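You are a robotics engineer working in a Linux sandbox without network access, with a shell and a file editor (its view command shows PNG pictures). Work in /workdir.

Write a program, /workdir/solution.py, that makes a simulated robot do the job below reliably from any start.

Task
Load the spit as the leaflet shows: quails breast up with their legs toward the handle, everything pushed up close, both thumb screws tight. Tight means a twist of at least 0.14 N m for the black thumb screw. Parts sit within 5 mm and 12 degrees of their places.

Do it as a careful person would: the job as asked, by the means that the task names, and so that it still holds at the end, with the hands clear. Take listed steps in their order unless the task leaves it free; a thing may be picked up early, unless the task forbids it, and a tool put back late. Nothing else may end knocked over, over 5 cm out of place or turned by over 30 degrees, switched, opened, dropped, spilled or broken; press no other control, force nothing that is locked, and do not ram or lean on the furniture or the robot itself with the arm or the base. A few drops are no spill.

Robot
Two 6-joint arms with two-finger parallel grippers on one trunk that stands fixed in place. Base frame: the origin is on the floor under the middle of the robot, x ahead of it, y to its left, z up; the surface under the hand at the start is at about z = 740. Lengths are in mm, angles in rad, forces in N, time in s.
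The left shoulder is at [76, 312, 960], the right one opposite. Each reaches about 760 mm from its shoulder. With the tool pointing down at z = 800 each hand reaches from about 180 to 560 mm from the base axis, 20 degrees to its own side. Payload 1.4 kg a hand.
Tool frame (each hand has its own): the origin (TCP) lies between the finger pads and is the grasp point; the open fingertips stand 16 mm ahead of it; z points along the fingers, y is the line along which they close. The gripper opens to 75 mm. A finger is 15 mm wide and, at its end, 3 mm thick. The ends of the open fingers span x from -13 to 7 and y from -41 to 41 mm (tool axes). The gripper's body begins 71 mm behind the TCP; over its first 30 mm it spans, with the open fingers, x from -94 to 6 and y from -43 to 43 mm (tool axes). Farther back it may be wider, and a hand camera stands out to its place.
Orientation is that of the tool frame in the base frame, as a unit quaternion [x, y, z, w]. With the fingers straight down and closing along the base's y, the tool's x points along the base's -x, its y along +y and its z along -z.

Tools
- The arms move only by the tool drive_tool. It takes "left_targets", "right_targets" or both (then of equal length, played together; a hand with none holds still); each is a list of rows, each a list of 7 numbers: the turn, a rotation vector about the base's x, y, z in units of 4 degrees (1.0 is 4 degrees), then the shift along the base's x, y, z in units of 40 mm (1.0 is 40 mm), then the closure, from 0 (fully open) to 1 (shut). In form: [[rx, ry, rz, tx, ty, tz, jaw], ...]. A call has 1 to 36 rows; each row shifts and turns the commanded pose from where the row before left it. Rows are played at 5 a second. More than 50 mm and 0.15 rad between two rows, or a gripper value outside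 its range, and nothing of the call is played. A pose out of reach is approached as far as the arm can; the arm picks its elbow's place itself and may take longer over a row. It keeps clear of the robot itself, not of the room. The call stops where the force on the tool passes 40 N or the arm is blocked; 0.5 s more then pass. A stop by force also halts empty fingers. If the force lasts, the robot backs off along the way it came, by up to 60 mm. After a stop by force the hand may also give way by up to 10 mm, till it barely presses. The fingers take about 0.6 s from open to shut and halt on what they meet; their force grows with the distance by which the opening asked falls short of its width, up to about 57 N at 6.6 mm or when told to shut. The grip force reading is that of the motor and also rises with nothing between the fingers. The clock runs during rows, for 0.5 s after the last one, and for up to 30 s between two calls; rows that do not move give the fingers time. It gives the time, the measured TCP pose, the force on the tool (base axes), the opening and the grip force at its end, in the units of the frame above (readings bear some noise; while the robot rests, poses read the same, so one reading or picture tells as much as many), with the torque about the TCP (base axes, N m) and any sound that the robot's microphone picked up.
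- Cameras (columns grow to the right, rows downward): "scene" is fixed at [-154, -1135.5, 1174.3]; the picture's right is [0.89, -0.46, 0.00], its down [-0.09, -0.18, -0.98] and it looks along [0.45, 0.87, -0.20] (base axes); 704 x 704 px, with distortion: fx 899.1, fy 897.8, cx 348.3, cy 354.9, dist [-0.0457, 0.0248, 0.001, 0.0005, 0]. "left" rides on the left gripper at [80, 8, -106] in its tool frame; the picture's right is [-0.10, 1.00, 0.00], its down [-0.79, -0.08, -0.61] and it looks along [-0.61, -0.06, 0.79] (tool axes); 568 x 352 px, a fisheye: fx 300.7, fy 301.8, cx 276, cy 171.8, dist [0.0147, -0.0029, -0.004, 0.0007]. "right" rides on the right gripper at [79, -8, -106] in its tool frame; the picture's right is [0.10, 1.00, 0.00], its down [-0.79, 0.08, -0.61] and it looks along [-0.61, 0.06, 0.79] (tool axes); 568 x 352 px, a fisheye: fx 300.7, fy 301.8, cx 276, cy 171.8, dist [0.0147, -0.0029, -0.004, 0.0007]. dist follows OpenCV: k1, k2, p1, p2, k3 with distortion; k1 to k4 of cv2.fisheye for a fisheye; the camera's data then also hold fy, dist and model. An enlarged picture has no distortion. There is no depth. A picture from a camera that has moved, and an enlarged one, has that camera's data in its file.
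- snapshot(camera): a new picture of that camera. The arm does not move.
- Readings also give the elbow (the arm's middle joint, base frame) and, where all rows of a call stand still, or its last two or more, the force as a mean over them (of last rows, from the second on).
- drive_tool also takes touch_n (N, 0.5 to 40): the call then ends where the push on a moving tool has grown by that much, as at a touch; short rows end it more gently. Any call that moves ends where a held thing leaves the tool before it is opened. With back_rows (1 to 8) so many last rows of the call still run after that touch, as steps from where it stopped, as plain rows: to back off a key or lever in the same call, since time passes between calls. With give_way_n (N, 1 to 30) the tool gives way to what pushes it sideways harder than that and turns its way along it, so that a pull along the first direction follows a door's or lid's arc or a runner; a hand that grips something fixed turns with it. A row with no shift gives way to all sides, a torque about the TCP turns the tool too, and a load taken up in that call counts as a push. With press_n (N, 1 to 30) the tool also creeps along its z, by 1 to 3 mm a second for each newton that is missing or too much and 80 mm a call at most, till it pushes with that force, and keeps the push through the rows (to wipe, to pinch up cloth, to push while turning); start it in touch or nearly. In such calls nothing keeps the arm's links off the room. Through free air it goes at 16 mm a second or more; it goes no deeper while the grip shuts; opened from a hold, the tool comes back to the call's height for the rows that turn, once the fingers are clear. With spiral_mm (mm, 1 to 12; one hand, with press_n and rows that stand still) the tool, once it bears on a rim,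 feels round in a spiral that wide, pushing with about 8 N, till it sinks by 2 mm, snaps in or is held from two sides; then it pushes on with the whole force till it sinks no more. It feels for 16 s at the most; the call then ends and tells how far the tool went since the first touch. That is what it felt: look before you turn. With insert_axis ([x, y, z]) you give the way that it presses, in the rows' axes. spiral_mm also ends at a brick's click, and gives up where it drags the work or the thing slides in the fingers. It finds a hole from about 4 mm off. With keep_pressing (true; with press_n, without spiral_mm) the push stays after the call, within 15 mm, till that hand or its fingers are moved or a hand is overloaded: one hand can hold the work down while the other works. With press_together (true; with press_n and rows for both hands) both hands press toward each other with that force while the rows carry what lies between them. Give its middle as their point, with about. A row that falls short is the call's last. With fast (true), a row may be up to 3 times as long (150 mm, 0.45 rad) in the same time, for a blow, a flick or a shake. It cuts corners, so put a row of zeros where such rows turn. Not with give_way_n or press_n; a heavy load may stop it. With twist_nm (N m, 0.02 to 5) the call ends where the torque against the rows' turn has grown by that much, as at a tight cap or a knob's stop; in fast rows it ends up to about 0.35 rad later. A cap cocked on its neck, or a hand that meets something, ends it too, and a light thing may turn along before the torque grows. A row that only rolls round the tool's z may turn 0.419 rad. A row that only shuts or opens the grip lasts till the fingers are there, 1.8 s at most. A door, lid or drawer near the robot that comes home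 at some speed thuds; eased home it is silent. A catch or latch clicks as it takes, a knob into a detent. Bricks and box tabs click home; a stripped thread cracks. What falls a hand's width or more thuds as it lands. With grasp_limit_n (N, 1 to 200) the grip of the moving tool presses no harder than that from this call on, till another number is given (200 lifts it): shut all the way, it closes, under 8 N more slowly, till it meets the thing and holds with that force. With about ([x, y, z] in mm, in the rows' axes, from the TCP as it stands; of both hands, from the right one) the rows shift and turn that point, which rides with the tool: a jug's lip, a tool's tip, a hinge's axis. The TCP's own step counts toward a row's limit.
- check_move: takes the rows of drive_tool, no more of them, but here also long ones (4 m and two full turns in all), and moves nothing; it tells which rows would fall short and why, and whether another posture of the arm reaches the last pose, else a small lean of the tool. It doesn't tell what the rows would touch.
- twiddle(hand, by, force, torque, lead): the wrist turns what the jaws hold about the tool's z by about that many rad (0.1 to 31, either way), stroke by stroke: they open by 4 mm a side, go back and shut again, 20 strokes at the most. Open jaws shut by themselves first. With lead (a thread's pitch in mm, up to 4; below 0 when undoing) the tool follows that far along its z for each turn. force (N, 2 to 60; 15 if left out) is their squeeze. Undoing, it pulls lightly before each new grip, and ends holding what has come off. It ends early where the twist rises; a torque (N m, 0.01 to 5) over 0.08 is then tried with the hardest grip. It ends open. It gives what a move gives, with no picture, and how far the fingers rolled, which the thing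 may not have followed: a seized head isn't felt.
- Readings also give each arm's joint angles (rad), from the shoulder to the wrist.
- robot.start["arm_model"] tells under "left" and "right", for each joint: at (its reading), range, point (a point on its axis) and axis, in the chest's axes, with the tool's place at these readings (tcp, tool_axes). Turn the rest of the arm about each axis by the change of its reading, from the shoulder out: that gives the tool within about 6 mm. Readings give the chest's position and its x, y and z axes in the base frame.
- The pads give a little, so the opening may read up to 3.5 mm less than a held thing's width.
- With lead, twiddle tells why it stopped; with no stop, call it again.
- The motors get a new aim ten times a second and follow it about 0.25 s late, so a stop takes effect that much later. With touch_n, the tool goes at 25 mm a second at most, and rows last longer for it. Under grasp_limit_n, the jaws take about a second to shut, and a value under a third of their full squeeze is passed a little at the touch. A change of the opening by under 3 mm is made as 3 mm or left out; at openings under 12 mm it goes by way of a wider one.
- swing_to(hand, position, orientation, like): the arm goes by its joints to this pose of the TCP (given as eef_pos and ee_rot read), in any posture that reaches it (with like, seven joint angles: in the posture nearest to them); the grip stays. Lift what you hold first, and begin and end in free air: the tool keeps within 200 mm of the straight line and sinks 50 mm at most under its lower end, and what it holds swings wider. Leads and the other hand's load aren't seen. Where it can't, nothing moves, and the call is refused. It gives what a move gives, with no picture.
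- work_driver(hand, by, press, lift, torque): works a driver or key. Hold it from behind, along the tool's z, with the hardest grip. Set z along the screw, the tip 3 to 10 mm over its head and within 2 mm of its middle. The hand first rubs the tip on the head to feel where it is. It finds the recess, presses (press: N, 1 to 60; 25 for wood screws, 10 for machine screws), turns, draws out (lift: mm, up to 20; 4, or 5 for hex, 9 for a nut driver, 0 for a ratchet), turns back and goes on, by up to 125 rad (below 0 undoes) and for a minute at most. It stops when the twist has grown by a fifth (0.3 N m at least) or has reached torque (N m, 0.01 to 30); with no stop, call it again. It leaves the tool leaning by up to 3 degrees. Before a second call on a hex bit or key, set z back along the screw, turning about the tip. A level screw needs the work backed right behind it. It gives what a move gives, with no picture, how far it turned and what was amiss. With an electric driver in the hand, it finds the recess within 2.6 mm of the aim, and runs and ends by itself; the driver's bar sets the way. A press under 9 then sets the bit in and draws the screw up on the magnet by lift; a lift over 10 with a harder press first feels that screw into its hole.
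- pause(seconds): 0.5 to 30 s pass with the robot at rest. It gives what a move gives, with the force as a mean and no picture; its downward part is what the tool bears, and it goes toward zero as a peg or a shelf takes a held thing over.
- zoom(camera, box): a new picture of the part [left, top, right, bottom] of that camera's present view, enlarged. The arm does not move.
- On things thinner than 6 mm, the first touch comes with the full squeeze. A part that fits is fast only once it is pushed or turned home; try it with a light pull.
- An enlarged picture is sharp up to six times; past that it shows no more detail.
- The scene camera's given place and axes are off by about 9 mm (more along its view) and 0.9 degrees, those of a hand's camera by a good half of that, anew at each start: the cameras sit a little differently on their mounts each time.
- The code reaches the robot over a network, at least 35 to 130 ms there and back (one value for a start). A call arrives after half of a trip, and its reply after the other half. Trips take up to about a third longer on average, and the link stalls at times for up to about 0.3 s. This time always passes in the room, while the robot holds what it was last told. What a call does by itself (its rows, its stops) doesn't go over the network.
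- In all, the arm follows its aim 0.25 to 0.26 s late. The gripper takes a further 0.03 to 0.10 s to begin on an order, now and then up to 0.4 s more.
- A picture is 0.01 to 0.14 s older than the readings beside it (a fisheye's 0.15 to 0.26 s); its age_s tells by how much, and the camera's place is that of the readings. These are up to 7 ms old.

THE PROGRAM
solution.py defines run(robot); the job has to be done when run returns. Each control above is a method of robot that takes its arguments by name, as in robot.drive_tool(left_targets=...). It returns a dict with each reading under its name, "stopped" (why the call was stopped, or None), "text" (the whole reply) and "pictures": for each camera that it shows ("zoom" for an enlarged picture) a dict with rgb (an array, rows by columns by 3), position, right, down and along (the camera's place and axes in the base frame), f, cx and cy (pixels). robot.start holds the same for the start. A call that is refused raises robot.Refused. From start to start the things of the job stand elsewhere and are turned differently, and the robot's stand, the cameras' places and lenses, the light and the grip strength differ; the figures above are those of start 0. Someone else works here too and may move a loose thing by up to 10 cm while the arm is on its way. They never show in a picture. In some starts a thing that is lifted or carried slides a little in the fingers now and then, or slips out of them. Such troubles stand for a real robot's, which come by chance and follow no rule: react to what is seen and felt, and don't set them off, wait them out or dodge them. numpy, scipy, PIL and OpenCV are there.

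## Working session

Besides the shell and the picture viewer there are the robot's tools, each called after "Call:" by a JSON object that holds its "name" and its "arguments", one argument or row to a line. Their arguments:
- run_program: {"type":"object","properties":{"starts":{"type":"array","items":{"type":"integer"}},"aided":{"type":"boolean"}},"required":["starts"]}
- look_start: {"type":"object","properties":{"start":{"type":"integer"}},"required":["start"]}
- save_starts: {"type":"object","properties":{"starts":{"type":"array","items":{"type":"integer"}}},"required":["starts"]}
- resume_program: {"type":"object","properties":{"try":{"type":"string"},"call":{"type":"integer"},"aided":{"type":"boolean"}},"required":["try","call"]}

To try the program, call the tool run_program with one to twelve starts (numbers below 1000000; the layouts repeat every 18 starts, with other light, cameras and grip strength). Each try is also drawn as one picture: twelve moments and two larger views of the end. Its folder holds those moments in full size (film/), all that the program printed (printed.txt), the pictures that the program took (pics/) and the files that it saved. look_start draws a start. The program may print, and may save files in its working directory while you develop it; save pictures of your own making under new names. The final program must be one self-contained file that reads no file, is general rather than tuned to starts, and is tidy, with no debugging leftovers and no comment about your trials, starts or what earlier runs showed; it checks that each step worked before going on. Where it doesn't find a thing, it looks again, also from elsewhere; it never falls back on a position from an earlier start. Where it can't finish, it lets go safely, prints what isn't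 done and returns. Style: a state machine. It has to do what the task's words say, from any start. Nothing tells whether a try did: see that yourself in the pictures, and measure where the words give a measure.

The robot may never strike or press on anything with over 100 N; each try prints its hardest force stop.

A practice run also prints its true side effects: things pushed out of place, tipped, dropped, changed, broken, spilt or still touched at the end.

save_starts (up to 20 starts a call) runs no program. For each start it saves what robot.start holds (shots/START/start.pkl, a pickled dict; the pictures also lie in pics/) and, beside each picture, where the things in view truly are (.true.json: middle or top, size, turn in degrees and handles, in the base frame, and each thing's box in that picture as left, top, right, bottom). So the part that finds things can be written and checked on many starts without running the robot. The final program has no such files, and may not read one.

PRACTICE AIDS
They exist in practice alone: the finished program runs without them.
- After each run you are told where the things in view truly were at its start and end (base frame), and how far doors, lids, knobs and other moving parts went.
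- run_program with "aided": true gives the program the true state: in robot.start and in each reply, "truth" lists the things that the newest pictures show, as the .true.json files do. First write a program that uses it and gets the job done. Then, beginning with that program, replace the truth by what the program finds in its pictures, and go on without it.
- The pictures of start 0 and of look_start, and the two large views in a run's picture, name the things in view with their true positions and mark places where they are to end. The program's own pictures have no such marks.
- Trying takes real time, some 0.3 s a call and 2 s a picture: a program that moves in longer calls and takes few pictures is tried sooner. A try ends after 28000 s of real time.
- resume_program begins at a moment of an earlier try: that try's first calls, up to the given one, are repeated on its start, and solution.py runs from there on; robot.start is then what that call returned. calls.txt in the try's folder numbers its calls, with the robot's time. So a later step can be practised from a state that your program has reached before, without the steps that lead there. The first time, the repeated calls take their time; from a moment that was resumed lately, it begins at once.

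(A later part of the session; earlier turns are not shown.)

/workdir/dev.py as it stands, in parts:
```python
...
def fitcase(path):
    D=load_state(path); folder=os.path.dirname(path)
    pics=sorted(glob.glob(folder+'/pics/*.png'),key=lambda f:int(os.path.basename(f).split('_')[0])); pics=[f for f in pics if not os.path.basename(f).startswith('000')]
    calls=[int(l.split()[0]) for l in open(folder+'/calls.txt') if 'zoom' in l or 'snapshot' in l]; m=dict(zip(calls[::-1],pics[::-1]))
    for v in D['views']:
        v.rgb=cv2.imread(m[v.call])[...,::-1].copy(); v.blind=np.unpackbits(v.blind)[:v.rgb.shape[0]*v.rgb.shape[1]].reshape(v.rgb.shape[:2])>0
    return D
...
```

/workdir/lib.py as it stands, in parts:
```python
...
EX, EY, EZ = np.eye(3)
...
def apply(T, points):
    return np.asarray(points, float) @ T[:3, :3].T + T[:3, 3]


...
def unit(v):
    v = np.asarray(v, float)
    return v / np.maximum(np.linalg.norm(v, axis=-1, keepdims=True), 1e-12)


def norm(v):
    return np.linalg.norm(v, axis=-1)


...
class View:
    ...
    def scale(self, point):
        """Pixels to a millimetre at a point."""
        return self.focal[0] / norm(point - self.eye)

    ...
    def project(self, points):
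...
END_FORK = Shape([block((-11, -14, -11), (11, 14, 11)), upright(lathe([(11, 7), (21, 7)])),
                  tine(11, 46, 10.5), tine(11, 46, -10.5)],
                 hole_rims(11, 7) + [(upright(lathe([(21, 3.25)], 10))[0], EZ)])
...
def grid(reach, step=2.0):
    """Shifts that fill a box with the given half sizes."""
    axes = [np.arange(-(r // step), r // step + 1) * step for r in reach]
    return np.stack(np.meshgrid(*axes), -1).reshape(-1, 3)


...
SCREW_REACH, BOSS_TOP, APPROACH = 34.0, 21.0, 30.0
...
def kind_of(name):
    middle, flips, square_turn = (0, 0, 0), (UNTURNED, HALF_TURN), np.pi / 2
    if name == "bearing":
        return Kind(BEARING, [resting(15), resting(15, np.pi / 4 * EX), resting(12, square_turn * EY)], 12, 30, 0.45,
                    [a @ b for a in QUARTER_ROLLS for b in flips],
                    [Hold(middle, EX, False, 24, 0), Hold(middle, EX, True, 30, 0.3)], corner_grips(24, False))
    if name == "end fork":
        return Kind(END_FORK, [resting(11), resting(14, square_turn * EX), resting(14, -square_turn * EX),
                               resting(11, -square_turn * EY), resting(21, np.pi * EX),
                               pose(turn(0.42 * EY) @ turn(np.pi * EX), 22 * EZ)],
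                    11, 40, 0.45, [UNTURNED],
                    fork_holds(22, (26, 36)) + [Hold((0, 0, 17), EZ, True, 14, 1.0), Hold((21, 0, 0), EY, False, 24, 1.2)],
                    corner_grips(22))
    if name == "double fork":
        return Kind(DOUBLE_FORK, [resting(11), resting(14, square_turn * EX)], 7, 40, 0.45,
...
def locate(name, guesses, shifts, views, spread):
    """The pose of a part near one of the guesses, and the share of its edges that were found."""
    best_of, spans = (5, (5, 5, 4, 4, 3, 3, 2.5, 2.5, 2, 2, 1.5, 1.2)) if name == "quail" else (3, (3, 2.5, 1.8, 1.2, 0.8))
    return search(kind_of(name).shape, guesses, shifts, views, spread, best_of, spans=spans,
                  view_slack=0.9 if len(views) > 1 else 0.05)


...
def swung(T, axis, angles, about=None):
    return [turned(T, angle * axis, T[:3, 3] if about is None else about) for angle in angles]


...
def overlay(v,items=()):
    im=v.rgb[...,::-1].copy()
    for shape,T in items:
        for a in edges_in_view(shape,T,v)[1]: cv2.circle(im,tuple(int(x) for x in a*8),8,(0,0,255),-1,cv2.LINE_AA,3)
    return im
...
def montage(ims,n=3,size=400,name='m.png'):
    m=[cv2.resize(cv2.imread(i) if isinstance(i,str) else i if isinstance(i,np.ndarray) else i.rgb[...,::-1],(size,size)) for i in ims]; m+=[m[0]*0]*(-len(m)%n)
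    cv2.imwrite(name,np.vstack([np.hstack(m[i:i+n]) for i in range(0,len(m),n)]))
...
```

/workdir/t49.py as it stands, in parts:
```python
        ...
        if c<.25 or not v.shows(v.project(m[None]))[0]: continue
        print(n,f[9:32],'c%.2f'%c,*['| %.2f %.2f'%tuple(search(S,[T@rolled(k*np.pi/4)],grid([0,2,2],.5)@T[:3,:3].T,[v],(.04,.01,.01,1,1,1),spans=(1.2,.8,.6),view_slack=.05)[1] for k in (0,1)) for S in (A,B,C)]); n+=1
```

```bash
cd /workdir && for f in runs/04[89]_*/log.txt runs/050_*/log.txt; do grep "took .* screw\| azimuth\|  boss" $f | awk '/took/{a=$3} /azimuth/{gsub(/[^0-9. -]/," "); z=$NF; n=1} /boss/&&n{print a, int(z*57.3), $3, $4; n=0}'; done | awk '{gsub(/\[/,""); print $1,$2,int($3/50+.5)*50,int($4/50+(($4>0)?.5:-.5))*50}' | sort | uniq -c | sort -k2,2 -k3,3n
cat > t58.py <<'E'
from dev import *
import glob
def across(view,point,reach,step=1.0):
    sight=unit(point-view.eye); level=unit(np.cross(sight,EZ))
    return grid([reach,reach,0],step)@[level,np.cross(level,sight),sight]
files=sorted(glob.glob('runs/050_*/f*_find_boss_en.pkl'))[int(sys.argv[1])::2]
ims=[];S=[]
for f in files:
    D=fitcase(f); G=D['guesses'][0]
    for v in D['views'][-1:]:
        t0=time.time()
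        T,s=locate('end fork',swung(G,G[:3,0],(0,-.05,.05)),across(v,G[:3,3],8),[v],(0.05,0.01,0.04,2,2,2))
        b=apply(T,BOSS_TOP*EZ); b0=apply(D['T'],BOSS_TOP*EZ); d=(v.project(b)-v.project(b0))/v.scale(b)
        S.append(s)
        if s<.5 or (norm(d)>1 and len(D['views'])==1):
            print(f[9:28],len(D['views']),'%.2f %.2f'%(D['f'],s),d,'%.1fs'%(time.time()-t0))
            im=overlay(v,[(END_FORK,T)]); c=v.project(b); h=int(24*v.scale(b)); im=cv2.resize(cv2.getRectSubPix(im,(2*h,2*h),tuple(c)),(260,260),interpolation=cv2.INTER_CUBIC); cv2.putText(im,f[14:22]+' %.2f'%s,(3,14),0,.45,(0,255,255),1); ims.append(im)
print(len(S),np.percentile(S,[0,5,25,50,75])*100)
montage(ims[:24],6,260,'v/b%s.png'%sys.argv[1])
E
(timeout 500 python3 t58.py 0 > o1.txt & timeout 500 python3 t58.py 1 > o2.txt; wait); cat o1.txt o2.txt
```

```text
      2 left -56 550 100
      1 left -45 500 -100
      1 left -45 600 300
      2 left -45 500 0
      2 left -45 550 -100
      3 left -45 500 250
      3 left -45 550 -150
      3 left -45 550 -50
      3 left -45 550 200
      4 left -45 550 0
      5 left -45 550 250
      1 left -33 500 300
      1 left -33 600 -150
      1 left -33 600 300
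      2 left -33 550 300
      2 left -33 600 250
      2 left -33 650 -50
      3 left -33 500 350
      3 left -33 600 -50
      1 left -22 550 250
      1 left -22 600 200
      1 left -22 600 300
      1 left -22 650 300
      2 left -11 600 150
      1 left 22 650 300
      1 left 33 600 250
      2 left 33 550 300
      1 left 45 600 300
      1 right 11 600 -200
      1 right 33 550 -150
      1 right 33 600 -200
      1 right 45 500 -50
      1 right 45 550 -150
      1 right 45 600 -100
      2 right 45 550 -250
      2 right 45 550 200
      1 right 56 500 -150
      1 right 56 500 200
      1 right 56 550 -50
      2 right 56 550 -100
      2 right 56 550 -150
      2 right 67 500 -100
start22/f1332_find_ 1 0.51 0.71 [ 0.1 -1. ] 0.1s
start24/f1545_find_ 1 0.23 0.29 [1.3 0.6] 0.1s
start26/f1527_find_ 1 0.49 0.55 [ 0.8 -1.1] 0.1s
start26/f1552_find_ 1 0.49 0.54 [ 0.9 -0.4] 0.1s
start28/f1732_find_ 1 0.24 0.66 [ 1.7 -7.5] 0.1s
start28/f1800_find_ 1 0.22 0.67 [ 0.5 -5.4] 0.1s
start28/f1894_find_ 1 0.26 0.62 [-5.7 -6.9] 0.1s
start28/f1960_find_ 1 0.23 0.51 [-7.4 -9.2] 0.1s
start30/f1642_find_ 1 0.35 0.65 [-6.6 -0.8] 0.1s
start34/f1177_find_ 1 0.56 0.54 [ 0.7 -1. ] 0.1s
75 [28.8 53.5 60.5 67.2 72.3]
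start26/f1482_find_ 1 0.37 0.65 [ 0.3 -6.4] 0.1s
start26/f1511_find_ 1 0.36 0.53 [-1.6 -0.4] 0.1s
start26/f1682_find_ 1 0.38 0.57 [ 0.1 -8.3] 0.1s
start26/f2000_find_ 1 0.54 0.60 [ 1.2 -1.3] 0.1s
start26/f2157_find_ 1 0.46 0.48 [ 0.4 -1. ] 0.1s
start29/f1533_find_ 1 0.48 0.47 [-0.  0.] 0.1s
start30/f1663_find_ 1 0.44 0.66 [ 0.  -2.6] 0.1s
start34/f1163_find_ 1 0.52 0.56 [ 0.4 -1.1] 0.1s
74 [47.2 55.2 61.2 67.1 71.2]
```

```bash
cd /workdir && python3 -c "
import cv2,numpy as np
cv2.imwrite('v/a.png',np.vstack([cv2.imread('v/b0.png'),cv2.imread('v/b1.png')]))"; cat src/k_rod.py
```

```text
# ---------------------------------------------------------------------------
# Working along the rod (s: mm from the collar)
# ---------------------------------------------------------------------------
Step = collections.namedtuple("Step", "name seat flip entry")
Step.__doc__ = """entry: how far before its seat a part meets the tines or the quail before it."""
LEAFLET_STEPS = [Step("bearing", 12, UNTURNED, 0), Step("end fork", 35, UNTURNED, 0), Step("quail", 93, UNTURNED, 35),
                 Step("double fork", 147, UNTURNED, 20), Step("quail", 201, UNTURNED, 35),
                 Step("double fork", 255, UNTURNED, 20), Step("quail", 309, UNTURNED, 35),
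                 Step("end fork", 367, HALF_TURN, 20), Step("handle", 430, UNTURNED, 0)]
QUAIL_REAR_WALLS, QUAIL_SAG, QUAIL_MIDDLE = 29.0, 1.5, 4.5 * EZ
TIPPED, WEDGED = 0.2, 0.49  # Off the rod's middle a quail rolls until its slot wedges on the rod.


def poor_view(arm, tool):
    """How badly a hand at a pose in a quail's frame sees how the quail lies across the rod."""
    look = -unit((tool @ arm.mount)[:3, 3])[0]
    return 4 * max(look - 0.63, 0) + 2 * max(-look - 0.25, 0) + 4 * max(abs(np.arctan2(tool[1, 2], -tool[2, 2])) - 0.87, 0)


class Loader(Finder):
    """Threading parts onto the rod and pushing them home."""

    def __init__(self, robot):
        super().__init__(robot)
        self.loaded = []

    @property
    def along(self):
        return self.rod.T[:3, 0]

    def slot(self, s, aside=0.0, height=0.0):
        return self.rod.T @ pose(None, (s, aside, height))

    def on_rod(self, T):
        return inverse(self.rod.T) @ T

    def station(self, T):
        return self.on_rod(T)[0, 3]

    def roll(self, T):
        return np.arcsin(self.on_rod(T)[2, 1])

    def across_sight(self, eye):
        return unit(np.cross(eye - self.rod.place, self.along))

    def rod_error(self, view, s, covers):
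        """How far across the line of sight a view shows the rod from its known place."""
        stations = np.arange(max(s - 130, 2), min(s + 130, self.length - POINT_LENGTH), 1.5)
        across, shifts = self.across_sight(view.eye), np.arange(-22, 23) * 0.25
        eye, scores, lines = apply(inverse(self.rod.T), view.eye), -0.004 * shifts ** 2, 0
        for corner in square(0, 4, 4):
            points = apply(self.rod.T, stations[:, None] * EX + corner)
            keep = view.shows(view.project(points), 4) & ((eye * corner).max() > 20)
            for thing in covers:
                keep[keep] = ~thing.hides(points[keep], view.eye, 1.5)
            if keep.sum() >= 7:
                pixels = view.project(points[keep, None] + shifts[:, None] * across)
                normals = unit(view.project(points[keep] + self.along) - view.project(points[keep]))[:, ::-1] * [1, -1]
                slopes = sample(view.slopes(max(0.9, 0.3 * view.scale(points[keep].mean(0)))), pixels)
                strength = norm(np.einsum("nskc,nk->nsc", slopes.reshape(*pixels.shape, 3), normals))
                crest = strength / np.maximum(cv2.dilate(strength, np.ones((1, 7), np.uint8)), 1e-6)
                scores += (crest ** 2 * strength ** 2 / (strength ** 2 + FAINT_EDGE ** 2)).mean(0)
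                lines += 1
        return across * shifts[scores.argmax()] * (lines > 1 and scores.max() > 0.45 * lines)

    def fit_on_rod(self, name, T, views, reach):
        """The pose of a part on the rod, up to reach mm along it from T, and the share of its edges that were found."""
        seen, axes, yaws = self.on_rod(T), self.rod.T[:3, :3].T, [pose(turn(yaw * EZ)) for yaw in (0, -0.07, 0.07)]
        if name != "quail":
            flip = max((a @ b for a in (UNTURNED, HALF_TURN) for b in QUARTER_ROLLS), key=lambda T: np.trace(T.T @ seen))
            return locate(name, [self.slot(seen[0, 3]) @ yaw @ flip for yaw in yaws], grid([reach, 0, 0], 1.0) @ axes, views,
                          (0.1, 0.02, 0.07, 4, 0.5, 0.5))
        near, far, fits = self.roll(T) + np.array([0, -0.2, 0.2]), np.array([0, -WEDGED, WEDGED]), []
        for rolls in (near, far) if len(views) == 1 else (np.r_[near, far],):
            if not any(found > 0.46 for _, found in fits):
                guesses = [self.slot(seen[0, 3], -10 * roll, -QUAIL_SAG) @ yaw @ rolled(roll) for roll in rolls for yaw in yaws]
                fits.append(locate(name, guesses, grid([reach, 9, 3], 1.4) @ axes, views, (0.15, 0.025, 0.1, 5, 5, 4.5)))
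        return max(fits, key=lambda fit: fit[1] + 0.05 * (fit is fits[0]))

    def against_rod(self, arm, T, view):
        """The held part's pose T, corrected by how far the view shows the rod from its known place."""
        return shifted(T, -self.rod_error(view, self.station(T), self.loaded + [Thing("", arm.held.shape, T)]))

    def sight(self, arm):
        """Measures where the held quail is on the rod, and takes that into the grasp if it is seen well."""
        view = self.view_of_hold(arm)
        T, found = self.fit_on_rod("quail", arm.held_pose, [view], 22)
        if found > 0.42:
            T, inward = self.against_rod(arm, T, view), np.cross(self.along, self.across_sight(view.eye))
            T = turned(T, (np.clip(self.roll(T), -WEDGED, WEDGED) - self.roll(T)) * self.along, apply(T, QUAIL_MIDDLE))
            T = shifted(T, inward * (inward @ difference(arm.held_pose, T)[3:]))  # One view tells little of depth,
            sag, slant = 0.8 * QUAIL_SAG * (abs(self.roll(T)) < TIPPED), inward @ T[:3, 2]  # but the rod is in the slot.
            miss = apply(inverse(T), self.slot(self.station(T))[:3, 3])[2] - sag
            arm.grasp = inverse(shifted(T, inward * miss * slant / max(slant ** 2, 0.4))) @ arm.tool

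    def seat(self, step):
        """Where the next part comes to a stop, going by the part before it or, for the handle, by the rod's point."""
        if step.name == "handle":
            return step.seat + self.length - ROD_LENGTH
        return step.seat + (self.station(self.loaded[-1].T) - LEAFLET_STEPS[len(self.loaded) - 1].seat if self.loaded else 0)

    def anchor(self, arm):
        """Takes into the grasp that the rod runs through the middle of the held part."""
        T = arm.held_pose
        arm.grasp = inverse(pose(T[:3, :3], self.slot(self.station(T))[:3, 3])) @ arm.tool

    def stops(self, step):
        """Where a part waits before the point, and where it is safely on the rod."""
        lead = -apply(step.flip, kind_of(step.name).shape.corners)[:, 0].min()
        return self.length + lead + 22, max(self.length - 32, step.seat)

    def can_pass(self, arm, tool, width, name, margin=0.09):
        """Whether a hand at work on the rod reaches a pose, can draw back from it, and clears what lies on the table."""
        ignored = [thing for thing in self.world.things if thing.low[2] > TABLE + 40 or thing is arm.held or
                   (name == "handle" and thing.name in PARTS)]
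        return all(arm.reach(backed(tool, back), margin) is not None for back in (0, 25)) and \
            self.world.gap(hand_at(tool, width + 8), ignored, 5.0) > 2.5

    def rod_mounts(self, step):
        kind, mounts = kind_of(step.name), []
        waiting, safe = self.stops(step)
        for arm, option in itertools.product(self.arms, kind.mounts):
            if all(self.can_pass(arm, self.slot(s) @ option.T, option.width, step.name, 0.1)
                   for s in np.linspace(waiting, safe - 8, 4)):
                cost = option.cost + 4 * abs(option.T[0, 2]) * (step.name == "quail")  # Held aslant, a quail pivots.
                mounts += [Mount(arm, option._replace(T=inverse(flip) @ option.T, cost=cost), flip)
                           for flip in (step.flip @ alike for alike in kind.alike)]
        return mounts

    def off_rod(self, T):
        return norm(self.on_rod(T)[1:3, 3])

    def work_in(self, arm, step, flip, s):
        """With the rod's point in the held part: rolls it, a little more each time, until the square section goes in."""
        rolls = (0, 0.14, -0.14, 0.3, -0.3, 0.55, 0.78, -0.78, -0.55)
        for roll in rolls[:{"quail": 1, "bearing": None}.get(step.name, 5)]:
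            grasp = inverse(flip) @ rolled(roll) @ flip @ arm.grasp
            start = self.slot(s, *self.on_rod(arm.held_pose)[1:3, 3] * 0.7) @ flip @ grasp
            if self.can_pass(arm, start, arm.width, step.name, 0.04):
                arm.glide(start, 8)
                if arm.slide(start, -self.along, 17, 9, 9) > 13:
                    arm.grasp = grasp
                    return True
        return False

    def thread(self, arm, step, flip):
        """Brings the held part over the rod's point."""
        waiting, safe = self.stops(step)
        mouth = self.length + kind_of(step.name).half
        self.go(arm, self.slot(waiting) @ flip @ arm.grasp)
        for lift in (0, -2, 2):
            arm.glide_toward(self.slot(mouth + 9) @ flip @ arm.grasp, 12)
            view = self.check_hold(arm)
            arm.grasp = inverse(self.against_rod(arm, arm.held_pose, view)) @ arm.tool
            start = self.slot(mouth + 5, 0, lift) @ flip @ arm.grasp
            arm.glide_toward(start, 5)
            arm.settle(start, 1.3, 4, [self.along])
            got = arm.slide(start, -self.along, 32, 4, 11)
            if got > 14 and self.off_rod(arm.held_pose) < 7 and (got > 28 or self.work_in(arm, step, flip, mouth - 12)):
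                arm.slide(self.slot(mouth - 27) @ flip @ arm.grasp, -self.along, mouth - 27 - safe, 9, 25)
                if self.station(arm.held_pose) < safe + 8 and self.off_rod(arm.held_pose) < 8:
                    return
            arm.slide(arm.tool, self.along, waiting - 10 - self.station(arm.held_pose), 6, 25)
            arm.glide_toward(self.slot(waiting - 10) @ flip @ arm.grasp)
        if step.name == "handle":  # Its square socket may lie the other way.
            arm.grasp = rolled(np.pi / 4) @ arm.grasp
        raise Trouble("the %s does not go onto the rod" % step.name)

    def farthest(self, arm, option, width, name, s, goal):
        """How far toward the goal an arm can take a grip, given in the rod's frame."""
        while s > goal and self.can_pass(arm, self.slot(max(s - 4, goal)) @ option, width, name):
            s -= 4
        return max(s, goal)

    def least_roll(self, arm, s, roll, grasp, width):
        """The roll to which a hand can bring a quail on the rod back toward level."""
        return next((share * roll for share in (0, 0.25, 0.5, 0.7)
                     if self.can_pass(arm, self.slot(s) @ rolled(share * roll) @ grasp, width, "quail", 0.06)), roll)

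    def best_reach(self, thing, options, s, goal, back=0.0, roll=0.0):
        """The arm and the grip that get a part farthest toward the goal, and how far that is.

        The grip must also do for drawing the part back by so many mm, and for undoing a roll."""
        skip, ranked = [self.rod, thing] + self.loaded, []
        for arm, option in itertools.product(self.arms, options):
            cost, grasp = grip_cost(self.world, arm, self.slot(s), option, skip), rolled(-roll) @ option.T
            left = self.least_roll(arm, s, roll, grasp, option.width) if roll and np.isfinite(cost) else 0.0
            tool = rolled(left) @ grasp
            if np.isfinite(cost) and abs(left) <= 0.8 * abs(roll) and \
                    (not back or self.can_pass(arm, self.slot(s + back) @ tool, option.width, thing.name)):
                end = self.farthest(arm, tool, option.width, thing.name, s, goal)
                if self.world.gap(hand_at(self.slot(end) @ tool, option.width + 8), skip, 3.0) > 2 and \
                        (roll or end <= max(s - 8, goal)):
                    cost += 0.04 * (end - goal) + (end > goal) + poor_view(arm, tool) * (thing.name == "quail")
                    ranked.append((cost + 6 * abs(left), len(ranked), arm, option, end))
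        if not ranked:
            raise Trouble("no hand reaches the %s on the rod" % thing.name)
        return min(ranked)[2:]

    def regrip(self, thing, step, flip, back=0.0):
        """Takes hold of a part that is on the rod; returns the arm."""
        s, options = self.station(thing.T), kind_of(step.name).mounts
        if step.name != "quail":
            arm, option, _ = self.best_reach(thing, options, s, min(s, step.seat - 6), back)
            thing.put(self.slot(s) @ flip)
            self.take(arm, thing, option._replace(T=inverse(flip) @ option.T, spare=18 if s > step.seat + 22 else 9), look=False)
            arm.grasp = inverse(flip) @ option.T
            return arm
        roll = self.roll(thing.T) * (abs(self.roll(thing.T)) > TIPPED)
        options = options + [option._replace(T=rolled(roll) @ option.T) for option in options if roll]
        arm, option, _ = self.best_reach(thing, options, s, min(s, step.seat - 6), back, roll)
        tool = shifted(self.slot(0) @ option.T, apply(thing.T, QUAIL_MIDDLE) - apply(self.rod.T, QUAIL_MIDDLE))
        self.take(arm, thing, option._replace(T=inverse(thing.T) @ tool, spare=18))
        self.sight(arm)
        self.roll_back(arm)
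        return arm

    def roll_back(self, arm):
        """Rolls a held quail that has tipped back toward level, as far as the hand can, and onto the rod's middle."""
        s, roll = self.station(arm.held_pose), self.roll(arm.held_pose)
        if abs(roll) > 0.5 * TIPPED:
            arm.glide_toward(self.slot(s) @ rolled(self.least_roll(arm, s, roll, arm.grasp, arm.width)) @ arm.grasp, 10)
            self.sight(arm)

    def carry(self, arm, step, flip):
        """Takes the held part along the rod; tells whether this hand can go on to its seat."""
        soft, s = step.name == "quail", self.station(arm.held_pose)
        if soft:
            flip = rolled(self.least_roll(arm, s, self.roll(arm.held_pose), arm.grasp, arm.width))
        else:
            self.anchor(arm)
        end = self.farthest(arm, flip @ arm.grasp, arm.width, step.name, s, step.seat - 6)
        stop = max(end, self.seat(step) + (step.entry + 8 if step.entry else -6 if step.name == "handle" else 16))
        if s > stop + 3:
            arm.slide(self.slot(s, 0, -QUAIL_SAG * soft) @ flip @ arm.grasp, -self.along, s - stop, 6, free=s - step.seat)
        if soft:
            self.roll_back(arm)
            end = self.farthest(arm, arm.grasp, arm.width, step.name, stop, step.seat - 6)
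            if abs(self.roll(arm.held_pose)) > TIPPED or (s > stop + 30 and poor_view(arm, arm.grasp) > 0.4):
                return False
        return end <= step.seat + (-2 if soft else 6) and self.station(arm.held_pose) < stop + 10

    def draw_back(self, arm, step, flip):
        """Draws the held part clear of the part before it."""
        if step.name != "quail":
            self.anchor(arm)
        arm.slide(arm.tool, self.along, self.seat(step) + step.entry + 12 - self.station(arm.held_pose), 5, 12)

    def tines_aside(self, distance):
        """How far to the side the last part loaded points, at a distance behind its middle."""
        T = self.on_rod(self.loaded[-1].T)
        return T[1, 3] * (self.loaded[-1].name == "quail") + distance * T[1, 0] / T[0, 0]

    def spike(self, arm, step, offsets):
        """Pushes the held quail onto the tines and up to its seat, feeling for them at some offsets to the side."""
        first = self.seat(step) + step.entry + 6
        if self.station(arm.held_pose) > first - 16:
            for offset in offsets:
                aim = self.slot(first, self.tines_aside(44) + offset, -QUAIL_SAG)
                arm.glide(aim @ arm.grasp, 6)
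                self.sight(arm)
                arm.settle(aim @ arm.grasp, 0.9, 4, [self.along, EZ])
                if arm.slide(aim @ arm.grasp, -self.along, 22, 3, 11) > 18:
                    arm.grasp = pose(None, 0.5 * offset * EY) @ arm.grasp
                    break
            else:
                return False
        s = self.station(arm.held_pose)
        arm.slide(self.slot(s, 0, -QUAIL_SAG) @ arm.grasp, -self.along, s - step.seat + 8, 4, 12)
        return True

    def stab(self, arm, step, flip, offsets):
        """Pushes the held fork's tines into the quail before it, as far as the finger between them allows."""
        first = self.seat(step) + step.entry + 6
        for offset in offsets:
            pointing = pose(turn(-np.clip((self.tines_aside(QUAIL_REAR_WALLS) + offset) / 42, -0.12, 0.12) * EZ - 0.015 * EY))
            aim = self.slot(first) @ pointing @ flip
            self.anchor(arm)
            arm.glide(aim @ arm.grasp, 6)
            self.anchor(arm)
            arm.settle(aim @ arm.grasp, 0.9, 4, self.rod.T[:3, :3].T)
            self.anchor(arm)
            if arm.slide(aim @ arm.grasp, -self.along, step.entry - 1, 3, 10) > step.entry - 6:
                return True
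        return False

    def leave_on_rod(self, arm, seated):
        """Lets go of a part on the rod. A quail tips unless it is first set down on the rod's middle."""
        soft = arm.held.name == "quail"
        if soft:
            arm.glide_toward(shifted(arm.tool, -2.5 * EZ), 3, load=np.r_[np.zeros(5), -1.0])
            if not seated:
                self.sight(arm)
            s, _, height = self.on_rod(arm.held_pose)[:3, 3]
            roll = self.least_roll(arm, s, self.roll(arm.held_pose), arm.grasp, arm.width)
            goal = self.slot(s, -0.8 * arm.tool[:3, 2] @ self.rod.T[:3, 1], height) @ rolled(roll) @ arm.grasp
            if norm(difference(goal, arm.tool)[3:]) > 1.8:
                arm.glide_toward(shifted(goal, 2 * EZ), 4)
            arm.settle(goal, 1.2, 3, [self.along])
        self.let_go(arm, 22 if soft else 6 if seated else 10)

    def push_home(self, thing, step, flip, force):
        """Pushes a part along the rod with the tips of the shut fingers until it stops."""
        for _ in range(3):
            s = self.station(thing.T) + 8
            arm, option, end = self.best_reach(thing, fingertips(step.name), s, step.seat - 9)
            start = self.slot(s) @ option.T
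            self.use(arm, 0)
            self.go(arm, backed(start, 25))
            arm.glide(start, 8)
            arm.settle(start, 1.5, 3, [self.along])
            got = arm.slide(start, -self.along, s - end, force, 12, free=s - step.seat - 3)
            thing.put(self.slot(s - got) @ flip)
            arm.withdraw(7 * self.along - 4 * arm.tool[:3, 2])
            arm.withdraw(-25 * arm.tool[:3, 2])
            if got < s - end - 3 or end < step.seat - 4:
                return

    def measure_on_rod(self, things, reach=22):
        """Looks at neighbouring parts on the rod; the last of them may be reach mm from where it is thought to be."""
        ends = [self.station(things[0].T) - kind_of(things[0].name).half,
                self.station(things[-1].T) + kind_of(things[-1].name).half]
        middle, size = self.slot(np.mean(ends))[:3, 3], ends[1] - ends[0] + 45 + 2 * reach
        covers = list(dict.fromkeys(self.loaded + things))
        views = self.close_views(middle, size, 2, covers + [self.rod], wishes=[unit(self.rod.T[:3, 1] - 1.1 * EZ), -EZ])
        for view in views:
            view.T = shifted(view.T, -self.rod_error(view, np.mean(ends), covers))
        for thing in things[::-1]:
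            self.world.screen(views, thing.place, view_size(thing) / 2, [thing] + [self.rod] * (thing.name == "quail"))
            T, found = self.fit_on_rod(thing.name, thing.T, views, reach if thing is things[-1] else 14)
            if found > kind_of(thing.name).sure + 0.05 * (thing.name == "quail"):
                thing.put(T)
            elif thing is things[-1]:
                raise Missing("the %s is not seen on the rod" % thing.name)

    def seek_on_rod(self, thing, step, flip):
        """Looks for a part along the free length of the rod, first where it is thought to be."""
        thought, s = thing.T, self.station(thing.T)
        others = [other for other in np.arange(step.seat + 25, self.length + 25, 65) if abs(other - s) > 12]
        for station in [s] + sorted(others, key=lambda other: abs(other - s)):
            thing.put(self.slot(station) @ flip)
            with contextlib.suppress(Missing):
                return self.measure_on_rod([thing], 36)
        thing.put(thought)
        raise Missing("the %s is not on the rod" % thing.name)

    def sits_level(self, thing):
        T = self.on_rod(thing.T)
        return thing.name != "quail" or (abs(self.roll(thing.T)) < TIPPED and abs(T[1, 3]) < 3.8 and abs(T[1, 0]) < 0.14)
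```

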